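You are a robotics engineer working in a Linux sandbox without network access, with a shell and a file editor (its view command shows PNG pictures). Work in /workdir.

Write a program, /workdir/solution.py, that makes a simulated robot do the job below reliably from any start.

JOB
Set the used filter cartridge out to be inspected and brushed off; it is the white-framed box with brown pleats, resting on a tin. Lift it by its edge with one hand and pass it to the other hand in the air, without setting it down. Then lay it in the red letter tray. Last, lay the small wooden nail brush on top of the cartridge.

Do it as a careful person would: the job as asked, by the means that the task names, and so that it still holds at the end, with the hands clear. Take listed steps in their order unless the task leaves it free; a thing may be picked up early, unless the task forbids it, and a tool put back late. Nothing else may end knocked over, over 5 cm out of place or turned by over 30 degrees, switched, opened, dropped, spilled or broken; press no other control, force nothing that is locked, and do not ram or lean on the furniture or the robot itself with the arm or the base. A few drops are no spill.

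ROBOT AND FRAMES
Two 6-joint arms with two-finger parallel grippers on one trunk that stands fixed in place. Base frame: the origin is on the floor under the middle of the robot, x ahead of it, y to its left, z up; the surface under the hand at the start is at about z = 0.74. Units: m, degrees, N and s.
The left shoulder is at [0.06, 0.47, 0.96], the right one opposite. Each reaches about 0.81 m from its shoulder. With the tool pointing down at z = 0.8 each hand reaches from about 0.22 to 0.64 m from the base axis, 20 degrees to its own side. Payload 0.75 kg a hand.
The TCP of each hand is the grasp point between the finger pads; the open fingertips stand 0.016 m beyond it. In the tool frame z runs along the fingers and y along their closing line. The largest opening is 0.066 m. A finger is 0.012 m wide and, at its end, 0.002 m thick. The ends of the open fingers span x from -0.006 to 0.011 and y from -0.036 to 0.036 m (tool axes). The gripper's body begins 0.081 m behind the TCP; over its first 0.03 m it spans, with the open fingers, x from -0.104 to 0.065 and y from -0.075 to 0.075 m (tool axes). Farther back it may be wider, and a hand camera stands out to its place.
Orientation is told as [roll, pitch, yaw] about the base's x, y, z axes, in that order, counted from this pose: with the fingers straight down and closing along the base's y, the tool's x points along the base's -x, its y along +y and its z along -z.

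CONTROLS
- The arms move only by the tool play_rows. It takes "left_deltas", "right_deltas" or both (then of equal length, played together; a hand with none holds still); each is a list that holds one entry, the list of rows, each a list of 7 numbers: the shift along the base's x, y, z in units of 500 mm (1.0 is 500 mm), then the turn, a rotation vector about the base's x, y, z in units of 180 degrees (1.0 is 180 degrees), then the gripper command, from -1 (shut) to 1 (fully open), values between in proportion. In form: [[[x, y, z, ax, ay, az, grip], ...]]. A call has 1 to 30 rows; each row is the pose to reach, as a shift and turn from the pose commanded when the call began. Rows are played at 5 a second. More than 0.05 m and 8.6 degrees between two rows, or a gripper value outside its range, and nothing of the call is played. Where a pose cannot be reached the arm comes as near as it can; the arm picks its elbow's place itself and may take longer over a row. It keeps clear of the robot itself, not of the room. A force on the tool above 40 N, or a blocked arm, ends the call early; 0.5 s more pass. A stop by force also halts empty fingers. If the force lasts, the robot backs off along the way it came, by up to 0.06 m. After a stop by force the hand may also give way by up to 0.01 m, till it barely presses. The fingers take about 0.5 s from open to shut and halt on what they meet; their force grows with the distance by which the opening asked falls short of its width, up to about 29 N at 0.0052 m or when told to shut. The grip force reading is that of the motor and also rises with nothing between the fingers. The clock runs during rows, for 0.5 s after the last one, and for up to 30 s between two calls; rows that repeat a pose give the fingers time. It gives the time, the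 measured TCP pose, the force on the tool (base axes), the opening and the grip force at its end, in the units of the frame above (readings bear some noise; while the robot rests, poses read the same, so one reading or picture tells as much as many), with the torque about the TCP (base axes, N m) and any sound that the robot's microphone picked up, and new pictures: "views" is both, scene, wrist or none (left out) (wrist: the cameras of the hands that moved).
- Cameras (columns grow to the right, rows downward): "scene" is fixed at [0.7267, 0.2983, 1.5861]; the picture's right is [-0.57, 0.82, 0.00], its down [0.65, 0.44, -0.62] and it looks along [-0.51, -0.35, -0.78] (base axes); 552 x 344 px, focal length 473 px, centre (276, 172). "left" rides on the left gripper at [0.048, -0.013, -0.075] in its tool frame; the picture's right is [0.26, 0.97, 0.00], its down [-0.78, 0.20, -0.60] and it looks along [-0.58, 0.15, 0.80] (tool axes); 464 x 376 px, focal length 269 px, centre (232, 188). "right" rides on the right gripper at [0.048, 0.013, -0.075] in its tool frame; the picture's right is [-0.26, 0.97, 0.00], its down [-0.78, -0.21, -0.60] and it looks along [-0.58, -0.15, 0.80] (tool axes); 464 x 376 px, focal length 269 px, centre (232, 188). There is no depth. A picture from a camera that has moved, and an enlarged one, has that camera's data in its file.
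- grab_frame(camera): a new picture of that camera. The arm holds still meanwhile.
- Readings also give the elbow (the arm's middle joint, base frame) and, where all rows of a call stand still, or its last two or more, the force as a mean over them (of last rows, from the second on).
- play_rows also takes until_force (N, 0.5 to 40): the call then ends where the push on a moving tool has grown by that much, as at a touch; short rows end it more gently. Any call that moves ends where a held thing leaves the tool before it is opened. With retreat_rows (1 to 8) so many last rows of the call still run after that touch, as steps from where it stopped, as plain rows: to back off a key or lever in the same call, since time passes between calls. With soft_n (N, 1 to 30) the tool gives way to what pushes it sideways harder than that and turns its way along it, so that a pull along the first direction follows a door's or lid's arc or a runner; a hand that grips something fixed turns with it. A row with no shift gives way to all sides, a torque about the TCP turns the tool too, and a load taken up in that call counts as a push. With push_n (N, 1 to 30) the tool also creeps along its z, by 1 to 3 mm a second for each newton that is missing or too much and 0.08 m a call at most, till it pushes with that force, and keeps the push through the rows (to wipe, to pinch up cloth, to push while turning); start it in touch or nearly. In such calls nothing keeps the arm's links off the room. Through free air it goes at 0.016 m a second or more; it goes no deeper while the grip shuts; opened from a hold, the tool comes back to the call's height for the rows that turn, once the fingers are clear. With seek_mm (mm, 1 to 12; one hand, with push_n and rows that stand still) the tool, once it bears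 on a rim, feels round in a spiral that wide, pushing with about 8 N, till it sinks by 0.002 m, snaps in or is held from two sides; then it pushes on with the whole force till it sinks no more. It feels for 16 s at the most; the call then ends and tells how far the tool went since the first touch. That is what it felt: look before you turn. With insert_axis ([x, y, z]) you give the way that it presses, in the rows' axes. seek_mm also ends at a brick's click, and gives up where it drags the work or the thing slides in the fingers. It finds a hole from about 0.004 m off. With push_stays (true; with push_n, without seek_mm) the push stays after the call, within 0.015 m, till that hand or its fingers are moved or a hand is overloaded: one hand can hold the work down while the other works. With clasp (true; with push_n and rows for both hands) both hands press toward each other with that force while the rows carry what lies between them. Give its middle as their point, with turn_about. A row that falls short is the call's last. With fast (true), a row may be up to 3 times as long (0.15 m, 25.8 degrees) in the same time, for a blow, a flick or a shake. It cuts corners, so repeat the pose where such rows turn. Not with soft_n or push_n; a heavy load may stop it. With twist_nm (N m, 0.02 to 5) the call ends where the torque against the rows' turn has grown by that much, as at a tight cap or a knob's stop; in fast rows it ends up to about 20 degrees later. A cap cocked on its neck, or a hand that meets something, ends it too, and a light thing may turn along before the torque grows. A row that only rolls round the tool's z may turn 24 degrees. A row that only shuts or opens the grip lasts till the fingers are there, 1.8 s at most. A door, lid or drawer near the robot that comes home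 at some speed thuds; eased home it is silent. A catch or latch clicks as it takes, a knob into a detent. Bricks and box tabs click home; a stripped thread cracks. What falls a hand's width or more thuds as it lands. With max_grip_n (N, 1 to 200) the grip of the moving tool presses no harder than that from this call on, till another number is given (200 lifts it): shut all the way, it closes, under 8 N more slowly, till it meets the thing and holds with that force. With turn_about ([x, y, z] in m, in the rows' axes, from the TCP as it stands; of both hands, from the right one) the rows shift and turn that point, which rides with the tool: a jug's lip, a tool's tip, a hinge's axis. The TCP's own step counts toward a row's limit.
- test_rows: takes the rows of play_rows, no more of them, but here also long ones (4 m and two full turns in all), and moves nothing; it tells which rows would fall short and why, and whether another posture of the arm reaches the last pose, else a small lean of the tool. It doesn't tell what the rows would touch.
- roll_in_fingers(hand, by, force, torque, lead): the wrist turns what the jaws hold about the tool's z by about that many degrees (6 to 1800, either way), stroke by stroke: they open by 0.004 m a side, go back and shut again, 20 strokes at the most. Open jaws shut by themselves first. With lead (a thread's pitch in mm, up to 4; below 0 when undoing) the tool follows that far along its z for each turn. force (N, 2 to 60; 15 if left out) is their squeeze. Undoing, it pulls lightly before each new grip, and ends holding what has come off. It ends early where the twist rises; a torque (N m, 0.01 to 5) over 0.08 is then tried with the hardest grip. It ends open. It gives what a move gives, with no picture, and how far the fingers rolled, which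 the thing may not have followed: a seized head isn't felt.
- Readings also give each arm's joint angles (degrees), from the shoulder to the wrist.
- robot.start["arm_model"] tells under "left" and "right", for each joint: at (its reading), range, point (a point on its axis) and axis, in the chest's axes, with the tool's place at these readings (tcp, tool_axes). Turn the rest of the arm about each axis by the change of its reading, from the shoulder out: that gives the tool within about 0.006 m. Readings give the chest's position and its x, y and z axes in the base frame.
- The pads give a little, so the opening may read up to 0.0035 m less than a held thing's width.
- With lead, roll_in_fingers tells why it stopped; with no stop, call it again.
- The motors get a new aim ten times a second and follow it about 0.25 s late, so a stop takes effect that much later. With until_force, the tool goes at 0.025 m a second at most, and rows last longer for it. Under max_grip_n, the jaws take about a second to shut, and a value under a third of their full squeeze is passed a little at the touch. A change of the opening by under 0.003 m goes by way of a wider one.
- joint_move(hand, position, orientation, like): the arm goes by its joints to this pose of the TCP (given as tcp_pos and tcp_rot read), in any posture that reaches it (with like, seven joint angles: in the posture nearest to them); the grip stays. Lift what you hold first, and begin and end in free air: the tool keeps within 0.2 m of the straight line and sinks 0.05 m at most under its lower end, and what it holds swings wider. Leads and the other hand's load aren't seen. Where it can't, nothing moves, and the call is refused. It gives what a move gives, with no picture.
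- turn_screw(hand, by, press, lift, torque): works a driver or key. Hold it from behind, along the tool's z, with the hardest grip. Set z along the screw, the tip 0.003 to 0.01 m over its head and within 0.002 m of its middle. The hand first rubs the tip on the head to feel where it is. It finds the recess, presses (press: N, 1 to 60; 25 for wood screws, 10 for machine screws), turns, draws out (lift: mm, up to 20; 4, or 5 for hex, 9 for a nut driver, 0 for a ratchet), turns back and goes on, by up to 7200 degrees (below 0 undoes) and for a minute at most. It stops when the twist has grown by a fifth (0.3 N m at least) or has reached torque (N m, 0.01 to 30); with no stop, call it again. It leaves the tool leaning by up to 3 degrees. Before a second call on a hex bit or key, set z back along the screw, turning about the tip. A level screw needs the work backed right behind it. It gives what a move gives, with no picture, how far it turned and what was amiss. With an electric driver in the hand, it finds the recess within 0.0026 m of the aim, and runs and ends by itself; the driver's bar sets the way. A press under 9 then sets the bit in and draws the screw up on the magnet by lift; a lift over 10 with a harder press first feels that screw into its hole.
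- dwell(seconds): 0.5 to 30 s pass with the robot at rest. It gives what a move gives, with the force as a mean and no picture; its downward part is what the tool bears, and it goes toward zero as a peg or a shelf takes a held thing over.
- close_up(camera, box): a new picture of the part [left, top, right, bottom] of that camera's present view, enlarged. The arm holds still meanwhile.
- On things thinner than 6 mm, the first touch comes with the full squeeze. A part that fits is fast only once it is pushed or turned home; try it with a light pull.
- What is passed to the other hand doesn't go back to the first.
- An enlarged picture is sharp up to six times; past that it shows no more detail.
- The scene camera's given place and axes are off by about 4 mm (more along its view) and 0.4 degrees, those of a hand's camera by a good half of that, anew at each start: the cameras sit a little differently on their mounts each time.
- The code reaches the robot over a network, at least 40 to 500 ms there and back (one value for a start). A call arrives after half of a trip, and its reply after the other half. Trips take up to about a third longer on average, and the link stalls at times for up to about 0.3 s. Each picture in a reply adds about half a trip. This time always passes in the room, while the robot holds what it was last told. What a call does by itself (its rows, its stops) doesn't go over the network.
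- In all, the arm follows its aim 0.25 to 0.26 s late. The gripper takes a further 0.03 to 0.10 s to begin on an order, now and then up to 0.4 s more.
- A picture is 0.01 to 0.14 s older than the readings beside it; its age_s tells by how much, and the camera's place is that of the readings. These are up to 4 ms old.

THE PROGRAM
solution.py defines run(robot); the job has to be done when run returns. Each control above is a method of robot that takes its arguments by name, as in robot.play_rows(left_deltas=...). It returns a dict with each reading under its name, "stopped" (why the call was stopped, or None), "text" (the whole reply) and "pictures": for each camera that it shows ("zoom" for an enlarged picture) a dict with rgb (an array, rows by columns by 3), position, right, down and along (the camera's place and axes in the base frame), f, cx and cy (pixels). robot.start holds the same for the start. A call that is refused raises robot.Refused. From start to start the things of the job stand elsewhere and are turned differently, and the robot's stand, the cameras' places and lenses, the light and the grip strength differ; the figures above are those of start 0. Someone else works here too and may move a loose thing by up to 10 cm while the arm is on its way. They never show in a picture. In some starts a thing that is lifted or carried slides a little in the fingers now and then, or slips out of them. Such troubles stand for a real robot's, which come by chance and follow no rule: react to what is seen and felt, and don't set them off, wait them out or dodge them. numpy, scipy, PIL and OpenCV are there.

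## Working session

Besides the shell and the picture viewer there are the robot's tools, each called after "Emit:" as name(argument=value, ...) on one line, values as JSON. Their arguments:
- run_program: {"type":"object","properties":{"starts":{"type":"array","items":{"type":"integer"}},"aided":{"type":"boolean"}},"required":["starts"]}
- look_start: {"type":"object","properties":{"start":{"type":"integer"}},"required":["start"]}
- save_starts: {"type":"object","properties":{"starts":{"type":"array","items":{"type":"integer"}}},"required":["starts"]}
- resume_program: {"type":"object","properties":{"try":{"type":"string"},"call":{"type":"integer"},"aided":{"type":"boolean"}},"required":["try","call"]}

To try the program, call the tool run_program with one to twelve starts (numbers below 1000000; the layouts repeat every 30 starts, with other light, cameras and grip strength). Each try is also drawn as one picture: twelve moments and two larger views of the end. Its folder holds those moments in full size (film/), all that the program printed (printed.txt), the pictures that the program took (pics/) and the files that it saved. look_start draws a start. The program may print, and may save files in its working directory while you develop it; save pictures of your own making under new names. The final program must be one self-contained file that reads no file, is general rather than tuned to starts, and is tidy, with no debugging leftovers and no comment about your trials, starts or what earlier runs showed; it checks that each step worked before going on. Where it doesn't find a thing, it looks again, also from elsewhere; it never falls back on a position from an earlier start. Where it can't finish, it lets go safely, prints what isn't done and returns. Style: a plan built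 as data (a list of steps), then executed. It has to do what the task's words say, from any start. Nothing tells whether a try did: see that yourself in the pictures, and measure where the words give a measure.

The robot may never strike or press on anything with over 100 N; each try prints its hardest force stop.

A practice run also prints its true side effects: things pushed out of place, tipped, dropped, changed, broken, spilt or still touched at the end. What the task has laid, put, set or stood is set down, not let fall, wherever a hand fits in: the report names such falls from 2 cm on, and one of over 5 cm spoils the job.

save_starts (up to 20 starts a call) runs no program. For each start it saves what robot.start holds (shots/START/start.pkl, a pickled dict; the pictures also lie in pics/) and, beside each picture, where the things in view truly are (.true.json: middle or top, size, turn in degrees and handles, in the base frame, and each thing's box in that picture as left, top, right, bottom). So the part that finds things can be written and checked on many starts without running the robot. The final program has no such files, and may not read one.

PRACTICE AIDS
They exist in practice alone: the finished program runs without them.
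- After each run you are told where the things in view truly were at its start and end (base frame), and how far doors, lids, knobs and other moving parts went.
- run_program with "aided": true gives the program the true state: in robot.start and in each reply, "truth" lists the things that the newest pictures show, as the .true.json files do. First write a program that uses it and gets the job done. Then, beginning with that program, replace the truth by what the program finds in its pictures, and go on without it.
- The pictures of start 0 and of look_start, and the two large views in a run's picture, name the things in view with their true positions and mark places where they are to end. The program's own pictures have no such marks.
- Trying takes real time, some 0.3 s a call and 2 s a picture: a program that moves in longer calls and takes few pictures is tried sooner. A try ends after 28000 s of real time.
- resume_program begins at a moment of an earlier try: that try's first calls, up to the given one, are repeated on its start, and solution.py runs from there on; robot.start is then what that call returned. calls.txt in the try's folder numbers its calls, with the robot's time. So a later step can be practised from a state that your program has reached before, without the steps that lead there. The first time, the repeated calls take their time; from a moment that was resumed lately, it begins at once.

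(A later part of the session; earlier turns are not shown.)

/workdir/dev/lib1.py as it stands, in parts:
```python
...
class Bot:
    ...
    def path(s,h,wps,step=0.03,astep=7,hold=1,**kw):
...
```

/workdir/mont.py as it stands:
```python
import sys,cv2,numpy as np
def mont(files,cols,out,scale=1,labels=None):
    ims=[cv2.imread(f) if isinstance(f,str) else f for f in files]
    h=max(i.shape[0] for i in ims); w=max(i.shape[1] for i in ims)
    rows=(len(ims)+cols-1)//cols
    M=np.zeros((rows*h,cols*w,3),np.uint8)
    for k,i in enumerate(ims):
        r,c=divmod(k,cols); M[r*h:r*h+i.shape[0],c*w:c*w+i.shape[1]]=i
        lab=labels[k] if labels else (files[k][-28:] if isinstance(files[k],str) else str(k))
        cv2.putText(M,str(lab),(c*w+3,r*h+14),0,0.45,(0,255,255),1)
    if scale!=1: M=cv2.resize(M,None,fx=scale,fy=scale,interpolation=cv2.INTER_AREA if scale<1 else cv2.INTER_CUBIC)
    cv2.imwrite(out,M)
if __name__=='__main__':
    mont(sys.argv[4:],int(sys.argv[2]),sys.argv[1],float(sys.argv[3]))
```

Emit:
run_program(starts=[210,211,212,213,214,215,216,217,218,238], aided=false)

```text
start 210: the program ran to its end; ended at 190 s after 107 calls; force stops 0; side effects: none; picture: runs/038_start210/film.png
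truly, at the start (base frame, m): used filter cassette middle [0.37, 0.2, 0.87], turned -90.0 degrees; offcut tray top [0.353, -0.103, 0.744], turned -179.0 degrees; nail brush middle [0.373, -0.348, 0.757], turned -96.0 degrees; lid middle [0.37, 0.2, 0.828], turned -90.0 degrees; key ring tin middle [0.37, 0.2, 0.78], turned -90.0 degrees; letter tray middle [0.353, -0.103, 0.772], turned -179.0 degrees; grey spacer middle [0.538, 0.134, 0.748], turned -90.0 degrees; metal card middle [0.569, 0.091, 0.743], turned -90.0 degrees
truly, at the end (base frame, m): used filter cassette middle [0.356, -0.059, 0.764], turned -179.0 degrees; offcut tray top [0.353, -0.103, 0.744], turned -179.0 degrees; nail brush middle [0.35, -0.057, 0.801], turned 50.0 degrees; lid middle [0.37, 0.199, 0.828], turned -90.0 degrees; key ring tin middle [0.37, 0.199, 0.78], turned -90.0 degrees; letter tray middle [0.353, -0.103, 0.772], turned -179.0 degrees; grey spacer middle [0.538, 0.134, 0.748], turned -90.0 degrees; grey spacer middle [0.597, 0.134, 0.748], turned -90.0 degrees; metal card middle [0.569, 0.091, 0.743], turned -90.0 degrees
truly, parts that move: amber laser shield slides from 0 (shut) to 165 (open) mm: 165 at the start, 165 to 165 on the way, 165 at the end
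Done.

start 211: the program ran to its end; ended at 109 s after 76 calls; force stops 0; side effects: none; picture: runs/038_start211/film.png
truly, at the start (base frame, m): used filter cassette middle [0.37, 0.15, 0.87], turned -90.0 degrees; offcut tray top [0.41, -0.15, 0.744], turned -90.0 degrees; nail brush middle [0.446, -0.331, 0.757], turned 13.0 degrees; key ring tin middle [0.37, 0.15, 0.78], turned -90.0 degrees; metal card middle [0.569, 0.041, 0.743], turned -90.0 degrees; letter tray middle [0.41, -0.15, 0.772], turned -90.0 degrees
truly, at the end (base frame, m): used filter cassette middle [0.406, -0.116, 0.764], turned -90.0 degrees; offcut tray top [0.41, -0.15, 0.744], turned -90.0 degrees; nail brush middle [0.41, -0.113, 0.801], turned 45.0 degrees; lid middle [0.37, 0.149, 0.828], turned -90.0 degrees; key ring tin middle [0.37, 0.149, 0.78], turned -90.0 degrees; letter tray middle [0.41, -0.15, 0.772], turned -90.0 degrees; grey spacer middle [0.538, 0.084, 0.748], turned -90.0 degrees
truly, parts that move: amber laser shield slides from 0 (shut) to 165 (open) mm: 165 at the start, 165 to 165 on the way, 165 at the end
Done.

start 212: the program ran to its end; ended at 132 s after 74 calls; force stops 0; side effects: none; picture: runs/038_start212/film.png
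truly, at the start (base frame, m): used filter cassette middle [0.42, 0.2, 0.87], turned -90.0 degrees; offcut tray top [0.388, -0.079, 0.744], turned 88.0 degrees; nail brush middle [0.422, -0.342, 0.757], turned 33.0 degrees; letter tray middle [0.388, -0.079, 0.772], turned 88.0 degrees; grey spacer middle [0.588, 0.134, 0.748], turned -90.0 degrees; metal card middle [0.619, 0.091, 0.743], turned -90.0 degrees; grey spacer middle [0.647, 0.133, 0.748], turned -90.0 degrees
truly, at the end (base frame, m): used filter cassette middle [0.39, -0.042, 0.764], turned -92.0 degrees; offcut tray top [0.388, -0.075, 0.744], turned 88.0 degrees; nail brush middle [0.385, -0.039, 0.801], turned 53.0 degrees; lid middle [0.421, 0.197, 0.828], turned -90.0 degrees; key ring tin middle [0.421, 0.197, 0.78], turned -90.0 degrees; letter tray middle [0.388, -0.075, 0.772], turned 88.0 degrees; grey spacer middle [0.588, 0.134, 0.748], turned -90.0 degrees
truly, parts that move: amber laser shield slides from 0 (shut) to 165 (open) mm: 165 at the start, 165 to 165 on the way, 165 at the end
Done.

start 213: the program ran to its end; ended at 122 s after 81 calls; force stops 0; side effects: none; picture: runs/038_start213/film.png
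truly, at the start (base frame, m): used filter cassette middle [0.37, 0.15, 0.87], turned -90.0 degrees; offcut tray top [0.41, -0.15, 0.744], turned -90.0 degrees; nail brush middle [0.263, -0.403, 0.757], turned -111.0 degrees; key ring tin middle [0.37, 0.15, 0.78], turned -90.0 degrees; grey spacer middle [0.538, 0.084, 0.748], turned -90.0 degrees; letter tray middle [0.41, -0.15, 0.772], turned -90.0 degrees; metal card middle [0.569, 0.041, 0.743], turned -90.0 degrees; metal card middle [0.568, 0.04, 0.74], turned -90.0 degrees; grey spacer middle [0.597, 0.084, 0.748], turned -90.0 degrees
truly, at the end (base frame, m): used filter cassette middle [0.41, -0.115, 0.764], turned -90.0 degrees; offcut tray top [0.41, -0.147, 0.744], turned -90.0 degrees; nail brush middle [0.406, -0.106, 0.801], turned -136.0 degrees; lid middle [0.37, 0.147, 0.828], turned -90.0 degrees; key ring tin middle [0.37, 0.147, 0.78], turned -90.0 degrees; letter tray middle [0.41, -0.147, 0.772], turned -90.0 degrees; grey spacer middle [0.538, 0.084, 0.748], turned -90.0 degrees
truly, parts that move: amber laser shield slides from 0 (shut) to 165 (open) mm: 165 at the start, 165 to 165 on the way, 165 at the end
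Done.

start 214: the program ran to its end; ended at 120 s after 76 calls; force stops 0; side effects: none; picture: runs/038_start214/film.png
truly, at the start (base frame, m): used filter cassette middle [0.42, 0.15, 0.87], turned -90.0 degrees; offcut tray top [0.46, -0.15, 0.744], turned -90.0 degrees; nail brush middle [0.43, -0.358, 0.757], turned -12.0 degrees; key ring tin middle [0.42, 0.15, 0.78], turned -90.0 degrees; letter tray middle [0.46, -0.15, 0.772], turned -90.0 degrees; grey spacer middle [0.588, 0.084, 0.748], turned -90.0 degrees; metal card middle [0.619, 0.041, 0.743], turned -90.0 degrees; grey spacer middle [0.647, 0.083, 0.748], turned -90.0 degrees
truly, at the end (base frame, m): used filter cassette middle [0.456, -0.115, 0.764], turned -89.0 degrees; offcut tray top [0.46, -0.15, 0.744], turned -90.0 degrees; nail brush middle [0.455, -0.112, 0.801], turned 44.0 degrees; lid middle [0.42, 0.15, 0.828], turned -90.0 degrees; key ring tin middle [0.42, 0.15, 0.78], turned -90.0 degrees; letter tray middle [0.46, -0.15, 0.772], turned -90.0 degrees
truly, parts that move: amber laser shield slides from 0 (shut) to 165 (open) mm: 165 at the start, 165 to 165 on the way, 165 at the end
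Done.

start 215: the program ran to its end; ended at 144 s after 78 calls; force stops 0; side effects: none; picture: runs/038_start215/film.png
truly, at the start (base frame, m): used filter cassette middle [0.37, 0.1, 0.87], turned -90.0 degrees; offcut tray top [0.41, -0.2, 0.744], turned -90.0 degrees; nail brush middle [0.27, -0.427, 0.757], turned -33.0 degrees; lid middle [0.37, 0.1, 0.828], turned -90.0 degrees; key ring tin middle [0.37, 0.1, 0.78], turned -90.0 degrees; grey spacer middle [0.538, 0.034, 0.748], turned -90.0 degrees; letter tray middle [0.41, -0.2, 0.772], turned -90.0 degrees; metal card middle [0.569, -0.009, 0.743], turned -90.0 degrees; metal card middle [0.568, -0.01, 0.74], turned -90.0 degrees; grey spacer middle [0.597, 0.034, 0.748], turned -90.0 degrees; amber laser shield middle [0.772, -0.325, 1.06], slid to 0.165 (shut 0.0, open 0.165)
truly, at the end (base frame, m): used filter cassette middle [0.405, -0.166, 0.764], turned -90.0 degrees; offcut tray top [0.41, -0.2, 0.744], turned -90.0 degrees; nail brush middle [0.405, -0.166, 0.801], turned 43.0 degrees; lid middle [0.37, 0.1, 0.828], turned -90.0 degrees; letter tray middle [0.41, -0.2, 0.772], turned -90.0 degrees; key ring tin middle [0.37, 0.1, 0.78], turned -90.0 degrees
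truly, parts that move: amber laser shield slides from 0 (shut) to 165 (open) mm: 165 at the start, 165 to 165 on the way, 165 at the end
Done.

start 216: the program ran to its end; ended at 115 s after 80 calls; force stops 0; side effects: none; picture: runs/038_start216/film.png
truly, at the start (base frame, m): used filter cassette middle [0.37, 0.1, 0.87], turned -90.0 degrees; offcut tray top [0.41, -0.2, 0.744], turned -90.0 degrees; nail brush middle [0.438, -0.4, 0.757], turned 52.0 degrees; letter tray middle [0.41, -0.2, 0.772], turned -90.0 degrees; amber laser shield middle [0.772, -0.325, 1.06], slid to 0.165 (shut 0.0, open 0.165); grey spacer middle [0.538, 0.034, 0.748], turned -90.0 degrees; metal card middle [0.569, -0.009, 0.743], turned -90.0 degrees
truly, at the end (base frame, m): used filter cassette middle [0.409, -0.165, 0.764], turned -89.0 degrees; offcut tray top [0.41, -0.2, 0.744], turned -90.0 degrees; nail brush middle [0.41, -0.17, 0.801], turned 43.0 degrees; lid middle [0.37, 0.097, 0.828], turned -90.0 degrees; letter tray middle [0.41, -0.2, 0.772], turned -90.0 degrees; key ring tin middle [0.37, 0.097, 0.78], turned -90.0 degrees
truly, parts that move: amber laser shield slides from 0 (shut) to 165 (open) mm: 165 at the start, 165 to 165 on the way, 165 at the end
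Done.

start 217: the program ran to its end; ended at 145 s after 77 calls; force stops 0; side effects: none; picture: runs/038_start217/film.png
truly, at the start (base frame, m): used filter cassette middle [0.37, 0.15, 0.87], turned -90.0 degrees; offcut tray top [0.41, -0.15, 0.744], turned -90.0 degrees; nail brush middle [0.35, -0.393, 0.757], turned -28.0 degrees; key ring tin middle [0.37, 0.15, 0.78], turned -90.0 degrees; letter tray middle [0.41, -0.15, 0.772], turned -90.0 degrees; metal card middle [0.569, 0.041, 0.743], turned -90.0 degrees
truly, at the end (base frame, m): used filter cassette middle [0.404, -0.114, 0.764], turned -90.0 degrees; offcut tray top [0.41, -0.148, 0.744], turned -90.0 degrees; nail brush middle [0.4, -0.113, 0.801], turned 46.0 degrees; lid middle [0.37, 0.149, 0.828], turned -90.0 degrees; key ring tin middle [0.37, 0.149, 0.78], turned -90.0 degrees; letter tray middle [0.41, -0.148, 0.772], turned -90.0 degrees; grey spacer middle [0.538, 0.084, 0.748], turned -90.0 degrees
truly, parts that move: amber laser shield slides from 0 (shut) to 165 (open) mm: 165 at the start, 165 to 165 on the way, 165 at the end
Done.

start 218: the program ran to its end; ended at 118 s after 85 calls; force stops 0; side effects: none; picture: runs/038_start218/film.png
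truly, at the start (base frame, m): used filter cassette middle [0.37, 0.15, 0.87], turned -90.0 degrees; offcut tray top [0.41, -0.15, 0.744], turned -90.0 degrees; nail brush middle [0.282, -0.401, 0.757], turned 176.0 degrees; key ring tin middle [0.37, 0.15, 0.78], turned -90.0 degrees; grey spacer middle [0.538, 0.084, 0.748], turned -90.0 degrees; metal card middle [0.569, 0.041, 0.743], turned -90.0 degrees; letter tray middle [0.41, -0.15, 0.772], turned -90.0 degrees; grey spacer middle [0.597, 0.084, 0.748], turned -90.0 degrees
truly, at the end (base frame, m): used filter cassette middle [0.411, -0.116, 0.764], turned -90.0 degrees; offcut tray top [0.41, -0.15, 0.744], turned -90.0 degrees; nail brush middle [0.419, -0.115, 0.801], turned -133.0 degrees; lid middle [0.37, 0.15, 0.828], turned -90.0 degrees; key ring tin middle [0.37, 0.15, 0.78], turned -90.0 degrees; letter tray middle [0.41, -0.15, 0.772], turned -90.0 degrees; grey spacer middle [0.538, 0.084, 0.748], turned -90.0 degrees
truly, parts that move: amber laser shield slides from 0 (shut) to 165 (open) mm: 165 at the start, 165 to 165 on the way, 165 at the end
Done.

start 238: the program ran to its end; ended at 143 s after 76 calls; force stops 0; side effects: none; picture: runs/038_start238/film.png
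truly, at the start (base frame, m): used filter cassette middle [0.52, 0.3, 0.87], turned -90.0 degrees; offcut tray top [0.48, 0.054, 0.744], turned -173.0 degrees; nail brush middle [0.465, -0.262, 0.757], turned -140.0 degrees; letter tray middle [0.48, 0.054, 0.772], turned -173.0 degrees; metal card middle [0.719, 0.191, 0.743], turned -90.0 degrees
truly, at the end (base frame, m): used filter cassette middle [0.474, 0.105, 0.764], turned -171.0 degrees; offcut tray top [0.48, 0.054, 0.744], turned -173.0 degrees; nail brush middle [0.473, 0.067, 0.801], turned -124.0 degrees; lid middle [0.52, 0.3, 0.828], turned -90.0 degrees; key ring tin middle [0.52, 0.3, 0.78], turned -90.0 degrees; letter tray middle [0.48, 0.054, 0.772], turned -173.0 degrees
truly, parts that move: amber laser shield slides from 0 (shut) to 165 (open) mm: 165 at the start, 165 to 165 on the way, 165 at the end
Done.
```

View /workdir/runs/038_start210/film.png

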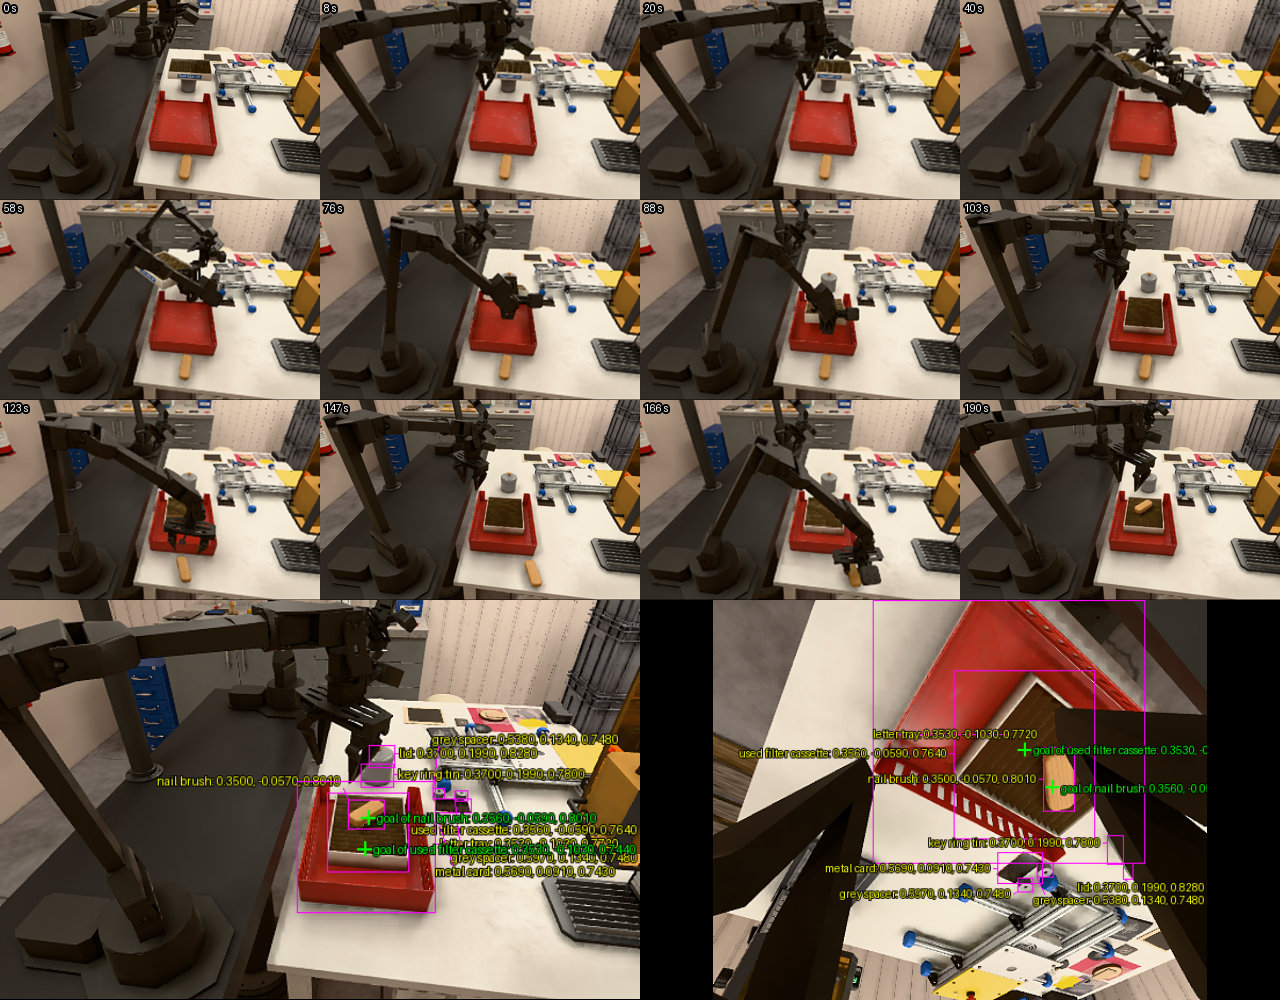

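Emit:
run_program(starts=[219,220,221,222,223,224,225,226,227,228], aided=false)

```text
start 219: the program ran to its end; ended at 162 s after 88 calls; force stops 0; side effects: none; picture: runs/039_start219/film.png
truly, at the start (base frame, m): used filter cassette middle [0.37, 0.15, 0.87], turned -90.0 degrees; offcut tray top [0.41, -0.15, 0.744], turned -90.0 degrees; nail brush middle [0.385, -0.366, 0.757], turned 22.0 degrees; letter tray middle [0.41, -0.15, 0.772], turned -90.0 degrees; key ring tin middle [0.37, 0.15, 0.78], turned -90.0 degrees; amber laser shield middle [0.772, -0.275, 1.06], slid to 0.165 (shut 0.0, open 0.165); grey spacer middle [0.538, 0.084, 0.748], turned -90.0 degrees; metal card middle [0.569, 0.041, 0.743], turned -90.0 degrees
truly, at the end (base frame, m): used filter cassette middle [0.409, -0.109, 0.764], turned -91.0 degrees; offcut tray top [0.411, -0.143, 0.744], turned -91.0 degrees; nail brush middle [0.412, -0.116, 0.801], turned 47.0 degrees; lid middle [0.37, 0.15, 0.828], turned -90.0 degrees; key ring tin middle [0.37, 0.15, 0.78], turned -90.0 degrees; letter tray middle [0.411, -0.143, 0.772], turned -91.0 degrees; grey spacer middle [0.538, 0.084, 0.748], turned -90.0 degrees
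truly, parts that move: amber laser shield slides from 0 (shut) to 165 (open) mm: 165 at the start, 165 to 165 on the way, 165 at the end
Done.

start 220: the program ran to its end; ended at 140 s after 86 calls; force stops 0; side effects: none; picture: runs/039_start220/film.png
truly, at the start (base frame, m): used filter cassette middle [0.37, 0.15, 0.87], turned -90.0 degrees; offcut tray top [0.41, -0.15, 0.744], turned -90.0 degrees; nail brush middle [0.348, -0.388, 0.757], turned -75.0 degrees; key ring tin middle [0.37, 0.15, 0.78], turned -90.0 degrees; grey spacer middle [0.538, 0.084, 0.748], turned -90.0 degrees; letter tray middle [0.41, -0.15, 0.772], turned -90.0 degrees; metal card middle [0.569, 0.041, 0.743], turned -90.0 degrees; grey spacer middle [0.597, 0.084, 0.748], turned -90.0 degrees
truly, at the end (base frame, m): used filter cassette middle [0.409, -0.114, 0.764], turned -90.0 degrees; offcut tray top [0.41, -0.15, 0.744], turned -90.0 degrees; nail brush middle [0.403, -0.098, 0.801], turned 44.0 degrees; lid middle [0.37, 0.15, 0.828], turned -90.0 degrees; key ring tin middle [0.37, 0.15, 0.78], turned -90.0 degrees; letter tray middle [0.41, -0.15, 0.772], turned -90.0 degrees; grey spacer middle [0.538, 0.084, 0.748], turned -90.0 degrees
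truly, parts that move: amber laser shield slides from 0 (shut) to 165 (open) mm: 165 at the start, 165 to 165 on the way, 165 at the end
Done.

start 221: the program ran to its end; ended at 139 s after 95 calls; force stops 0; side effects: none; picture: runs/039_start221/film.png
truly, at the start (base frame, m): used filter cassette middle [0.37, 0.15, 0.87], turned -90.0 degrees; offcut tray top [0.41, -0.15, 0.744], turned -90.0 degrees; nail brush middle [0.247, -0.346, 0.757], turned 157.0 degrees; letter tray middle [0.41, -0.15, 0.772], turned -90.0 degrees; amber laser shield middle [0.772, -0.275, 1.06], slid to 0.165 (shut 0.0, open 0.165); metal card middle [0.569, 0.041, 0.743], turned -90.0 degrees
truly, at the end (base frame, m): used filter cassette middle [0.408, -0.114, 0.764], turned -90.0 degrees; offcut tray top [0.41, -0.149, 0.744], turned -90.0 degrees; nail brush middle [0.407, -0.112, 0.801], turned -135.0 degrees; lid middle [0.37, 0.149, 0.828], turned -90.0 degrees; key ring tin middle [0.37, 0.149, 0.78], turned -90.0 degrees; letter tray middle [0.41, -0.149, 0.772], turned -90.0 degrees; grey spacer middle [0.538, 0.084, 0.748], turned -90.0 degrees
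truly, parts that move: amber laser shield slides from 0 (shut) to 165 (open) mm: 165 at the start, 165 to 165 on the way, 165 at the end
Done.

start 222: the program ran to its end; ended at 126 s after 78 calls; force stops 0; side effects: none; picture: runs/039_start222/film.png
truly, at the start (base frame, m): used filter cassette middle [0.37, 0.15, 0.87], turned -90.0 degrees; offcut tray top [0.41, -0.15, 0.744], turned -90.0 degrees; nail brush middle [0.306, -0.383, 0.757], turned 30.0 degrees; key ring tin middle [0.37, 0.15, 0.78], turned -90.0 degrees; letter tray middle [0.41, -0.15, 0.772], turned -90.0 degrees; amber laser shield middle [0.772, -0.275, 1.06], slid to 0.165 (shut 0.0, open 0.165); grey spacer middle [0.538, 0.084, 0.748], turned -90.0 degrees
truly, at the end (base frame, m): used filter cassette middle [0.408, -0.113, 0.764], turned -90.0 degrees; offcut tray top [0.41, -0.147, 0.744], turned -90.0 degrees; nail brush middle [0.409, -0.11, 0.801], turned 47.0 degrees; lid middle [0.37, 0.15, 0.828], turned -90.0 degrees; key ring tin middle [0.37, 0.15, 0.78], turned -90.0 degrees; letter tray middle [0.41, -0.147, 0.772], turned -90.0 degrees; grey spacer middle [0.538, 0.084, 0.748], turned -90.0 degrees
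truly, parts that move: amber laser shield slides from 0 (shut) to 165 (open) mm: 165 at the start, 165 to 165 on the way, 165 at the end
Done.

start 223: the program ran to its end; ended at 122 s after 78 calls; force stops 0; side effects: none; picture: runs/039_start223/film.png
truly, at the start (base frame, m): used filter cassette middle [0.37, 0.1, 0.87], turned -90.0 degrees; offcut tray top [0.41, -0.2, 0.744], turned -90.0 degrees; nail brush middle [0.296, -0.457, 0.757], turned 53.0 degrees; key ring tin middle [0.37, 0.1, 0.78], turned -90.0 degrees; grey spacer middle [0.538, 0.034, 0.748], turned -90.0 degrees; metal card middle [0.569, -0.009, 0.743], turned -90.0 degrees; grey spacer middle [0.597, 0.034, 0.748], turned -90.0 degrees; letter tray middle [0.41, -0.2, 0.772], turned -90.0 degrees; amber laser shield middle [0.772, -0.325, 1.06], slid to 0.165 (shut 0.0, open 0.165)
truly, at the end (base frame, m): used filter cassette middle [0.407, -0.164, 0.764], turned -90.0 degrees; offcut tray top [0.41, -0.198, 0.744], turned -90.0 degrees; nail brush middle [0.408, -0.157, 0.801], turned 42.0 degrees; lid middle [0.37, 0.1, 0.828], turned -90.0 degrees; letter tray middle [0.41, -0.198, 0.772], turned -90.0 degrees; key ring tin middle [0.37, 0.1, 0.78], turned -90.0 degrees
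truly, parts that move: amber laser shield slides from 0 (shut) to 165 (open) mm: 165 at the start, 165 to 165 on the way, 165 at the end
Done.

start 224: the program ran to its end; ended at 113 s after 75 calls; force stops 0; side effects: none; picture: runs/039_start224/film.png
truly, at the start (base frame, m): used filter cassette middle [0.42, 0.15, 0.87], turned -90.0 degrees; offcut tray top [0.46, -0.15, 0.744], turned -90.0 degrees; nail brush middle [0.432, -0.39, 0.757], turned -170.0 degrees; key ring tin middle [0.42, 0.15, 0.78], turned -90.0 degrees; letter tray middle [0.46, -0.15, 0.772], turned -90.0 degrees; grey spacer middle [0.588, 0.084, 0.748], turned -90.0 degrees; metal card middle [0.619, 0.041, 0.743], turned -90.0 degrees; grey spacer middle [0.647, 0.083, 0.748], turned -90.0 degrees
truly, at the end (base frame, m): used filter cassette middle [0.459, -0.116, 0.764], turned -90.0 degrees; offcut tray top [0.46, -0.15, 0.744], turned -90.0 degrees; nail brush middle [0.459, -0.119, 0.801], turned -135.0 degrees; lid middle [0.42, 0.15, 0.828], turned -90.0 degrees; key ring tin middle [0.42, 0.15, 0.78], turned -90.0 degrees; letter tray middle [0.46, -0.15, 0.772], turned -90.0 degrees
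truly, parts that move: amber laser shield slides from 0 (shut) to 165 (open) mm: 165 at the start, 165 to 165 on the way, 165 at the end
Done.

start 225: the program ran to its end; ended at 150 s after 89 calls; force stops 0; side effects: none; picture: runs/039_start225/film.png
truly, at the start (base frame, m): used filter cassette middle [0.42, 0.15, 0.87], turned -90.0 degrees; offcut tray top [0.388, -0.146, 0.744], turned -96.0 degrees; nail brush middle [0.498, -0.377, 0.757], turned -124.0 degrees; key ring tin middle [0.42, 0.15, 0.78], turned -90.0 degrees; grey spacer middle [0.588, 0.084, 0.748], turned -90.0 degrees; letter tray middle [0.388, -0.146, 0.772], turned -96.0 degrees; metal card middle [0.619, 0.041, 0.743], turned -90.0 degrees; grey spacer middle [0.647, 0.083, 0.748], turned -90.0 degrees
truly, at the end (base frame, m): used filter cassette middle [0.385, -0.11, 0.764], turned -96.0 degrees; offcut tray top [0.388, -0.144, 0.744], turned -96.0 degrees; nail brush middle [0.39, -0.102, 0.801], turned -133.0 degrees; lid middle [0.42, 0.149, 0.828], turned -90.0 degrees; letter tray middle [0.388, -0.144, 0.772], turned -96.0 degrees; key ring tin middle [0.42, 0.149, 0.78], turned -90.0 degrees
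truly, parts that move: amber laser shield slides from 0 (shut) to 165 (open) mm: 165 at the start, 165 to 165 on the way, 165 at the end
Done.

start 226: the program ran to its end; ended at 106 s after 74 calls; force stops 0; side effects: none; picture: runs/039_start226/film.png
truly, at the start (base frame, m): used filter cassette middle [0.37, 0.15, 0.87], turned -90.0 degrees; offcut tray top [0.41, -0.15, 0.744], turned -90.0 degrees; nail brush middle [0.403, -0.384, 0.757], turned -158.0 degrees; key ring tin middle [0.37, 0.15, 0.78], turned -90.0 degrees; grey spacer middle [0.538, 0.084, 0.748], turned -90.0 degrees; metal card middle [0.569, 0.041, 0.743], turned -90.0 degrees; letter tray middle [0.41, -0.15, 0.772], turned -90.0 degrees
truly, at the end (base frame, m): used filter cassette middle [0.405, -0.113, 0.764], turned -90.0 degrees; offcut tray top [0.41, -0.148, 0.744], turned -90.0 degrees; nail brush middle [0.396, -0.104, 0.801], turned -134.0 degrees; lid middle [0.371, 0.147, 0.828], turned -90.0 degrees; key ring tin middle [0.371, 0.147, 0.78], turned -90.0 degrees; letter tray middle [0.41, -0.148, 0.772], turned -90.0 degrees; grey spacer middle [0.538, 0.084, 0.748], turned -90.0 degrees
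truly, parts that move: amber laser shield slides from 0 (shut) to 165 (open) mm: 165 at the start, 165 to 165 on the way, 165 at the end
Done.

start 227: the program ran to its end; ended at 163 s after 91 calls; force stops 0; side effects: none; picture: runs/039_start227/film.png
truly, at the start (base frame, m): used filter cassette middle [0.42, 0.15, 0.87], turned -90.0 degrees; offcut tray top [0.46, -0.15, 0.744], turned -90.0 degrees; nail brush middle [0.389, -0.33, 0.757], turned 173.0 degrees; key ring tin middle [0.42, 0.15, 0.78], turned -90.0 degrees; letter tray middle [0.46, -0.15, 0.772], turned -90.0 degrees; amber laser shield middle [0.822, -0.275, 1.06], slid to 0.165 (shut 0.0, open 0.165); grey spacer middle [0.588, 0.084, 0.748], turned -90.0 degrees
truly, at the end (base frame, m): used filter cassette middle [0.453, -0.116, 0.764], turned -90.0 degrees; offcut tray top [0.46, -0.149, 0.744], turned -90.0 degrees; nail brush middle [0.461, -0.114, 0.801], turned -134.0 degrees; lid middle [0.42, 0.149, 0.828], turned -90.0 degrees; key ring tin middle [0.42, 0.149, 0.78], turned -90.0 degrees; letter tray middle [0.46, -0.149, 0.772], turned -90.0 degrees
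truly, parts that move: amber laser shield slides from 0 (shut) to 165 (open) mm: 165 at the start, 165 to 165 on the way, 165 at the end
Done.

start 228: the program ran to its end; ended at 108 s after 75 calls; force stops 0; side effects: none; picture: runs/039_start228/film.png
truly, at the start (base frame, m): used filter cassette middle [0.37, 0.15, 0.87], turned -90.0 degrees; offcut tray top [0.41, -0.15, 0.744], turned -90.0 degrees; nail brush middle [0.444, -0.375, 0.757], turned -1.0 degrees; key ring tin middle [0.37, 0.15, 0.78], turned -90.0 degrees; letter tray middle [0.41, -0.15, 0.772], turned -90.0 degrees; grey spacer middle [0.538, 0.084, 0.748], turned -90.0 degrees; metal card middle [0.569, 0.041, 0.743], turned -90.0 degrees
truly, at the end (base frame, m): used filter cassette middle [0.407, -0.113, 0.764], turned -90.0 degrees; offcut tray top [0.41, -0.147, 0.744], turned -90.0 degrees; nail brush middle [0.407, -0.109, 0.801], turned 46.0 degrees; lid middle [0.37, 0.149, 0.828], turned -90.0 degrees; key ring tin middle [0.37, 0.149, 0.78], turned -90.0 degrees; letter tray middle [0.41, -0.147, 0.772], turned -90.0 degrees; grey spacer middle [0.538, 0.084, 0.748], turned -90.0 degrees
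truly, parts that move: amber laser shield slides from 0 (shut) to 165 (open) mm: 165 at the start, 165 to 165 on the way, 165 at the end
Done.
```

Emit:
run_program(starts=[229,230,231,232,233,234,235,236,237,239], aided=false)

```text
start 229: the program ran to its end; ended at 142 s after 93 calls; force stops 0; side effects: none; picture: runs/040_start229/film.png
truly, at the start (base frame, m): used filter cassette middle [0.37, 0.15, 0.87], turned -90.0 degrees; offcut tray top [0.41, -0.15, 0.744], turned -90.0 degrees; nail brush middle [0.307, -0.407, 0.757], turned -176.0 degrees; key ring tin middle [0.37, 0.15, 0.78], turned -90.0 degrees; metal card middle [0.569, 0.041, 0.743], turned -90.0 degrees; letter tray middle [0.41, -0.15, 0.772], turned -90.0 degrees; metal card middle [0.568, 0.04, 0.74], turned -90.0 degrees; grey spacer middle [0.597, 0.084, 0.748], turned -90.0 degrees
truly, at the end (base frame, m): used filter cassette middle [0.41, -0.115, 0.764], turned -91.0 degrees; offcut tray top [0.41, -0.15, 0.744], turned -90.0 degrees; nail brush middle [0.404, -0.106, 0.801], turned -139.0 degrees; lid middle [0.37, 0.15, 0.828], turned -90.0 degrees; key ring tin middle [0.37, 0.15, 0.78], turned -90.0 degrees; letter tray middle [0.41, -0.15, 0.772], turned -90.0 degrees; grey spacer middle [0.538, 0.084, 0.748], turned -90.0 degrees
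truly, parts that move: amber laser shield slides from 0 (shut) to 165 (open) mm: 165 at the start, 165 to 165 on the way, 165 at the end
Done.

start 230: the program ran to its end; ended at 227 s after 141 calls; force stops 0; side effects: none; picture: runs/040_start230/film.png
truly, at the start (base frame, m): used filter cassette middle [0.42, 0.15, 0.87], turned -90.0 degrees; offcut tray top [0.46, -0.15, 0.744], turned -90.0 degrees; nail brush middle [0.357, -0.367, 0.757], turned -96.0 degrees; lid middle [0.42, 0.15, 0.828], turned -90.0 degrees; key ring tin middle [0.42, 0.15, 0.78], turned -90.0 degrees; letter tray middle [0.46, -0.15, 0.772], turned -90.0 degrees; grey spacer middle [0.588, 0.084, 0.748], turned -90.0 degrees; metal card middle [0.619, 0.041, 0.743], turned -90.0 degrees; grey spacer middle [0.647, 0.083, 0.748], turned -90.0 degrees
truly, at the end (base frame, m): used filter cassette middle [0.46, -0.114, 0.764], turned -90.0 degrees; offcut tray top [0.46, -0.15, 0.744], turned -90.0 degrees; nail brush middle [0.46, -0.1, 0.801], turned -141.0 degrees; lid middle [0.42, 0.149, 0.828], turned -90.0 degrees; key ring tin middle [0.42, 0.149, 0.78], turned -90.0 degrees; letter tray middle [0.46, -0.15, 0.772], turned -90.0 degrees
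truly, parts that move: amber laser shield slides from 0 (shut) to 165 (open) mm: 165 at the start, 165 to 165 on the way, 165 at the end
Done.

start 231: the program ran to its end; ended at 148 s after 89 calls; force stops 0; side effects: none; picture: runs/040_start231/film.png
truly, at the start (base frame, m): used filter cassette middle [0.37, 0.15, 0.87], turned -90.0 degrees; offcut tray top [0.384, -0.135, 0.744], turned -4.0 degrees; nail brush middle [0.449, -0.406, 0.757], turned 34.0 degrees; letter tray middle [0.384, -0.135, 0.772], turned -4.0 degrees; grey spacer middle [0.538, 0.084, 0.748], turned -90.0 degrees; metal card middle [0.569, 0.041, 0.743], turned -90.0 degrees; amber laser shield middle [0.772, -0.275, 1.06], slid to 0.165 (shut 0.0, open 0.165)
truly, at the end (base frame, m): used filter cassette middle [0.394, -0.092, 0.764], turned 178.0 degrees; offcut tray top [0.384, -0.135, 0.744], turned -4.0 degrees; nail brush middle [0.403, -0.095, 0.801], turned 46.0 degrees; lid middle [0.37, 0.15, 0.828], turned -90.0 degrees; key ring tin middle [0.37, 0.15, 0.78], turned -90.0 degrees; letter tray middle [0.384, -0.135, 0.772], turned -4.0 degrees; grey spacer middle [0.538, 0.084, 0.748], turned -90.0 degrees
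truly, parts that move: amber laser shield slides from 0 (shut) to 165 (open) mm: 165 at the start, 165 to 165 on the way, 165 at the end
Done.

start 232: the program ran to its end; ended at 114 s after 80 calls; force stops 0; side effects: none; picture: runs/040_start232/film.png
truly, at the start (base frame, m): used filter cassette middle [0.42, 0.15, 0.87], turned -90.0 degrees; offcut tray top [0.46, -0.15, 0.744], turned -90.0 degrees; nail brush middle [0.326, -0.327, 0.757], turned -3.0 degrees; key ring tin middle [0.42, 0.15, 0.78], turned -90.0 degrees; letter tray middle [0.46, -0.15, 0.772], turned -90.0 degrees; metal card middle [0.619, 0.041, 0.743], turned -90.0 degrees
truly, at the end (base frame, m): used filter cassette middle [0.457, -0.114, 0.764], turned -90.0 degrees; offcut tray top [0.46, -0.148, 0.744], turned -90.0 degrees; nail brush middle [0.461, -0.108, 0.801], turned 43.0 degrees; lid middle [0.421, 0.147, 0.828], turned -90.0 degrees; key ring tin middle [0.421, 0.147, 0.78], turned -90.0 degrees; letter tray middle [0.46, -0.148, 0.772], turned -90.0 degrees
truly, parts that move: amber laser shield slides from 0 (shut) to 165 (open) mm: 165 at the start, 165 to 165 on the way, 165 at the end
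Done.

start 233: the program ran to its end; ended at 123 s after 80 calls; force stops 0; side effects: none; picture: runs/040_start233/film.png
truly, at the start (base frame, m): used filter cassette middle [0.42, 0.1, 0.87], turned -90.0 degrees; offcut tray top [0.46, -0.2, 0.744], turned -90.0 degrees; nail brush middle [0.393, -0.434, 0.757], turned 133.0 degrees; letter tray middle [0.46, -0.2, 0.772], turned -90.0 degrees; grey spacer middle [0.588, 0.034, 0.748], turned -90.0 degrees; amber laser shield middle [0.822, -0.325, 1.06], slid to 0.165 (shut 0.0, open 0.165)
truly, at the end (base frame, m): used filter cassette middle [0.46, -0.165, 0.764], turned -90.0 degrees; offcut tray top [0.46, -0.199, 0.744], turned -90.0 degrees; nail brush middle [0.453, -0.15, 0.801], turned -145.0 degrees; lid middle [0.42, 0.1, 0.828], turned -90.0 degrees; key ring tin middle [0.42, 0.1, 0.78], turned -90.0 degrees; letter tray middle [0.46, -0.199, 0.772], turned -90.0 degrees
truly, parts that move: amber laser shield slides from 0 (shut) to 165 (open) mm: 165 at the start, 165 to 165 on the way, 165 at the end
Done.

start 234: the program ran to its end; ended at 120 s after 76 calls; force stops 0; side effects: none; picture: runs/040_start234/film.png
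truly, at the start (base frame, m): used filter cassette middle [0.37, 0.15, 0.87], turned -90.0 degrees; offcut tray top [0.41, -0.15, 0.744], turned -90.0 degrees; nail brush middle [0.466, -0.404, 0.757], turned 146.0 degrees; letter tray middle [0.41, -0.15, 0.772], turned -90.0 degrees; amber laser shield middle [0.772, -0.275, 1.06], slid to 0.165 (shut 0.0, open 0.165); grey spacer middle [0.538, 0.084, 0.748], turned -90.0 degrees; metal card middle [0.569, 0.041, 0.743], turned -90.0 degrees
truly, at the end (base frame, m): used filter cassette middle [0.408, -0.113, 0.764], turned -90.0 degrees; offcut tray top [0.41, -0.146, 0.744], turned -90.0 degrees; nail brush middle [0.407, -0.115, 0.801], turned -132.0 degrees; lid middle [0.371, 0.144, 0.828], turned -90.0 degrees; key ring tin middle [0.371, 0.144, 0.78], turned -90.0 degrees; letter tray middle [0.41, -0.146, 0.772], turned -90.0 degrees; grey spacer middle [0.538, 0.084, 0.748], turned -90.0 degrees
truly, parts that move: amber laser shield slides from 0 (shut) to 165 (open) mm: 165 at the start, 165 to 165 on the way, 165 at the end
Done.

start 235: the program ran to its end; ended at 113 s after 80 calls; force stops 0; side effects: none; picture: runs/040_start235/film.png
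truly, at the start (base frame, m): used filter cassette middle [0.42, 0.15, 0.87], turned -90.0 degrees; offcut tray top [0.46, -0.15, 0.744], turned -90.0 degrees; nail brush middle [0.351, -0.36, 0.757], turned 3.0 degrees; key ring tin middle [0.42, 0.15, 0.78], turned -90.0 degrees; letter tray middle [0.46, -0.15, 0.772], turned -90.0 degrees; grey spacer middle [0.588, 0.084, 0.748], turned -90.0 degrees; metal card middle [0.619, 0.041, 0.743], turned -90.0 degrees; grey spacer middle [0.647, 0.084, 0.748], turned -90.0 degrees
truly, at the end (base frame, m): used filter cassette middle [0.459, -0.115, 0.764], turned -90.0 degrees; offcut tray top [0.46, -0.15, 0.744], turned -90.0 degrees; nail brush middle [0.453, -0.101, 0.801], turned 39.0 degrees; lid middle [0.42, 0.148, 0.828], turned -90.0 degrees; key ring tin middle [0.42, 0.148, 0.78], turned -90.0 degrees; letter tray middle [0.46, -0.15, 0.772], turned -90.0 degrees
truly, parts that move: amber laser shield slides from 0 (shut) to 165 (open) mm: 165 at the start, 165 to 165 on the way, 165 at the end
Done.

start 236: the program ran to its end; ended at 130 s after 84 calls; force stops 0; side effects: none; picture: runs/040_start236/film.png
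truly, at the start (base frame, m): used filter cassette middle [0.42, 0.1, 0.87], turned -90.0 degrees; offcut tray top [0.46, -0.2, 0.744], turned -90.0 degrees; nail brush middle [0.471, -0.419, 0.757], turned 106.0 degrees; key ring tin middle [0.42, 0.1, 0.78], turned -90.0 degrees; grey spacer middle [0.588, 0.034, 0.748], turned -90.0 degrees; letter tray middle [0.46, -0.2, 0.772], turned -90.0 degrees; metal card middle [0.619, -0.009, 0.743], turned -90.0 degrees; metal card middle [0.618, -0.01, 0.74], turned -90.0 degrees; grey spacer middle [0.647, 0.033, 0.748], turned -90.0 degrees
truly, at the end (base frame, m): used filter cassette middle [0.456, -0.164, 0.764], turned -90.0 degrees; offcut tray top [0.459, -0.199, 0.744], turned -90.0 degrees; nail brush middle [0.459, -0.17, 0.801], turned -139.0 degrees; lid middle [0.42, 0.1, 0.828], turned -90.0 degrees; key ring tin middle [0.42, 0.1, 0.78], turned -90.0 degrees; letter tray middle [0.459, -0.199, 0.772], turned -90.0 degrees
truly, parts that move: amber laser shield slides from 0 (shut) to 165 (open) mm: 165 at the start, 165 to 165 on the way, 165 at the end
Done.

start 237: the program ran to its end; ended at 127 s after 84 calls; force stops 0; side effects: none; picture: runs/040_start237/film.png
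truly, at the start (base frame, m): used filter cassette middle [0.37, 0.15, 0.87], turned -90.0 degrees; offcut tray top [0.41, -0.15, 0.744], turned -90.0 degrees; nail brush middle [0.433, -0.409, 0.757], turned 110.0 degrees; key ring tin middle [0.37, 0.15, 0.78], turned -90.0 degrees; grey spacer middle [0.538, 0.084, 0.748], turned -90.0 degrees; letter tray middle [0.41, -0.15, 0.772], turned -90.0 degrees; metal card middle [0.569, 0.041, 0.743], turned -90.0 degrees; metal card middle [0.568, 0.04, 0.74], turned -90.0 degrees; grey spacer middle [0.597, 0.084, 0.748], turned -90.0 degrees
truly, at the end (base frame, m): used filter cassette middle [0.413, -0.126, 0.764], turned -88.0 degrees; offcut tray top [0.409, -0.154, 0.744], turned -90.0 degrees; nail brush middle [0.416, -0.132, 0.801], turned -135.0 degrees; lid middle [0.371, 0.147, 0.828], turned -90.0 degrees; key ring tin middle [0.371, 0.147, 0.78], turned -90.0 degrees; letter tray middle [0.409, -0.154, 0.772], turned -90.0 degrees; grey spacer middle [0.538, 0.084, 0.748], turned -90.0 degrees
truly, parts that move: amber laser shield slides from 0 (shut) to 165 (open) mm: 165 at the start, 165 to 165 on the way, 165 at the end
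Done.

start 239: the program ran to its end; ended at 138 s after 88 calls; force stops 0; side effects: none; picture: runs/040_start239/film.png
truly, at the start (base frame, m): used filter cassette middle [0.37, 0.15, 0.87], turned -90.0 degrees; offcut tray top [0.41, -0.15, 0.744], turned -90.0 degrees; nail brush middle [0.454, -0.404, 0.757], turned -85.0 degrees; key ring tin middle [0.37, 0.15, 0.78], turned -90.0 degrees; letter tray middle [0.41, -0.15, 0.772], turned -90.0 degrees; grey spacer middle [0.538, 0.084, 0.748], turned -90.0 degrees; amber laser shield middle [0.772, -0.275, 1.06], slid to 0.165 (shut 0.0, open 0.165); metal card middle [0.569, 0.041, 0.743], turned -90.0 degrees; grey spacer middle [0.597, 0.084, 0.748], turned -90.0 degrees
truly, at the end (base frame, m): used filter cassette middle [0.41, -0.116, 0.764], turned -92.0 degrees; offcut tray top [0.41, -0.15, 0.744], turned -90.0 degrees; nail brush middle [0.411, -0.115, 0.801], turned -135.0 degrees; lid middle [0.37, 0.15, 0.828], turned -90.0 degrees; key ring tin middle [0.37, 0.15, 0.78], turned -90.0 degrees; letter tray middle [0.41, -0.15, 0.772], turned -90.0 degrees; grey spacer middle [0.538, 0.084, 0.748], turned -90.0 degrees
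truly, parts that move: amber laser shield slides from 0 (shut) to 165 (open) mm: 165 at the start, 165 to 165 on the way, 165 at the end
Done.
```

```bash
cd /workdir && python3 - <<'E'
import glob, os
# camera sequence of each try: s = scene, l = left, r = right
for d in sorted(glob.glob('runs/03[89]_*')+glob.glob('runs/04*')):
    f=sorted(glob.glob(d+'/pics/*.png'))[3:]
    print(d[5:], ''.join(os.path.basename(x)[4] for x in f))
E
P=runs/038_start210/pics; python3 mont.py m.png 6 0.55 $(ls $P/*.png | tail -18)
```

```text
038_start210 ssllllllrrrrrrrlrllrlrrsrrrlrrrrrsrrrlr
038_start211 sslllllrrrrrrlrllrlrrsrrrlr
038_start212 sslllllrrrrrlrllrlrrsrrrlr
038_start213 ssllllllrrrrrrlrlllrlrrsrrrlr
038_start214 sslllllrrrrrlrllrlrrsrrrlr
038_start215 ssllllllrrrrrlrllrlrrsrrrlr
038_start216 ssllllllrrrrrrlrllrlrrsrrrlr
038_start217 sslllllrrrrrlrllrlrrsrrrlr
038_start218 ssllllllrrrrrrrrlrllrlrrsrrrlr
038_start238 sslllllrrrrrlrllrlrrsrrrlr
039_start219 sslllllrrrrrrlrllrlrrsrrrrrrrlr
039_start220 sslllllrrrrrlrllrlrrsrrrrrrrlr
039_start221 srslllllrrrrrrlrllrlrrsrrrrrrrlr
039_start222 ssllllllrrrrrlrllrlrrsrrrlr
039_start223 sslllllrrrrrlrlllrlrrsrrrlr
039_start224 sslllllrrrrrlrllrlrrsrrrlr
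039_start225 sslllllrrrrrrlrllrlrrsrrrrrrrlr
039_start226 ssllllllrrrrrlrllrlrrsrrrlr
039_start227 ssllllllrrrrrlrllrlrrsrrrrrrrlr
039_start228 sslllllrrrrrlrllrlrrsrrrlr
040_start229 sslllllrrrrrrlrllrlrlrrsrrrrrrrlr
040_start230 sslllllrrrrrrlrllrlrlrrsrrrlrrrrrrsrrrrrrrrrsrrrlr
040_start231 srrrssllllllrrrrrrlrllrlrrsrrrlr
040_start232 ssllllllrrrrrrlrllrlrrsrrrlr
040_start233 ssllllllrrrrrrlrllrlrrsrrrlr
040_start234 sslllllrrrrrlrllrlrrsrrrlr
040_start235 sslllllrrrrrlrlllrlrrsrrrlr
040_start236 ssllllllrrrrrrlrlllrlrrsrrrlr
040_start237 srslllllrrrrrrlrlllrlrrsrrrlr
040_start239 sslllllrrrrrlrllrlrrsrrrrrrrrlr
```

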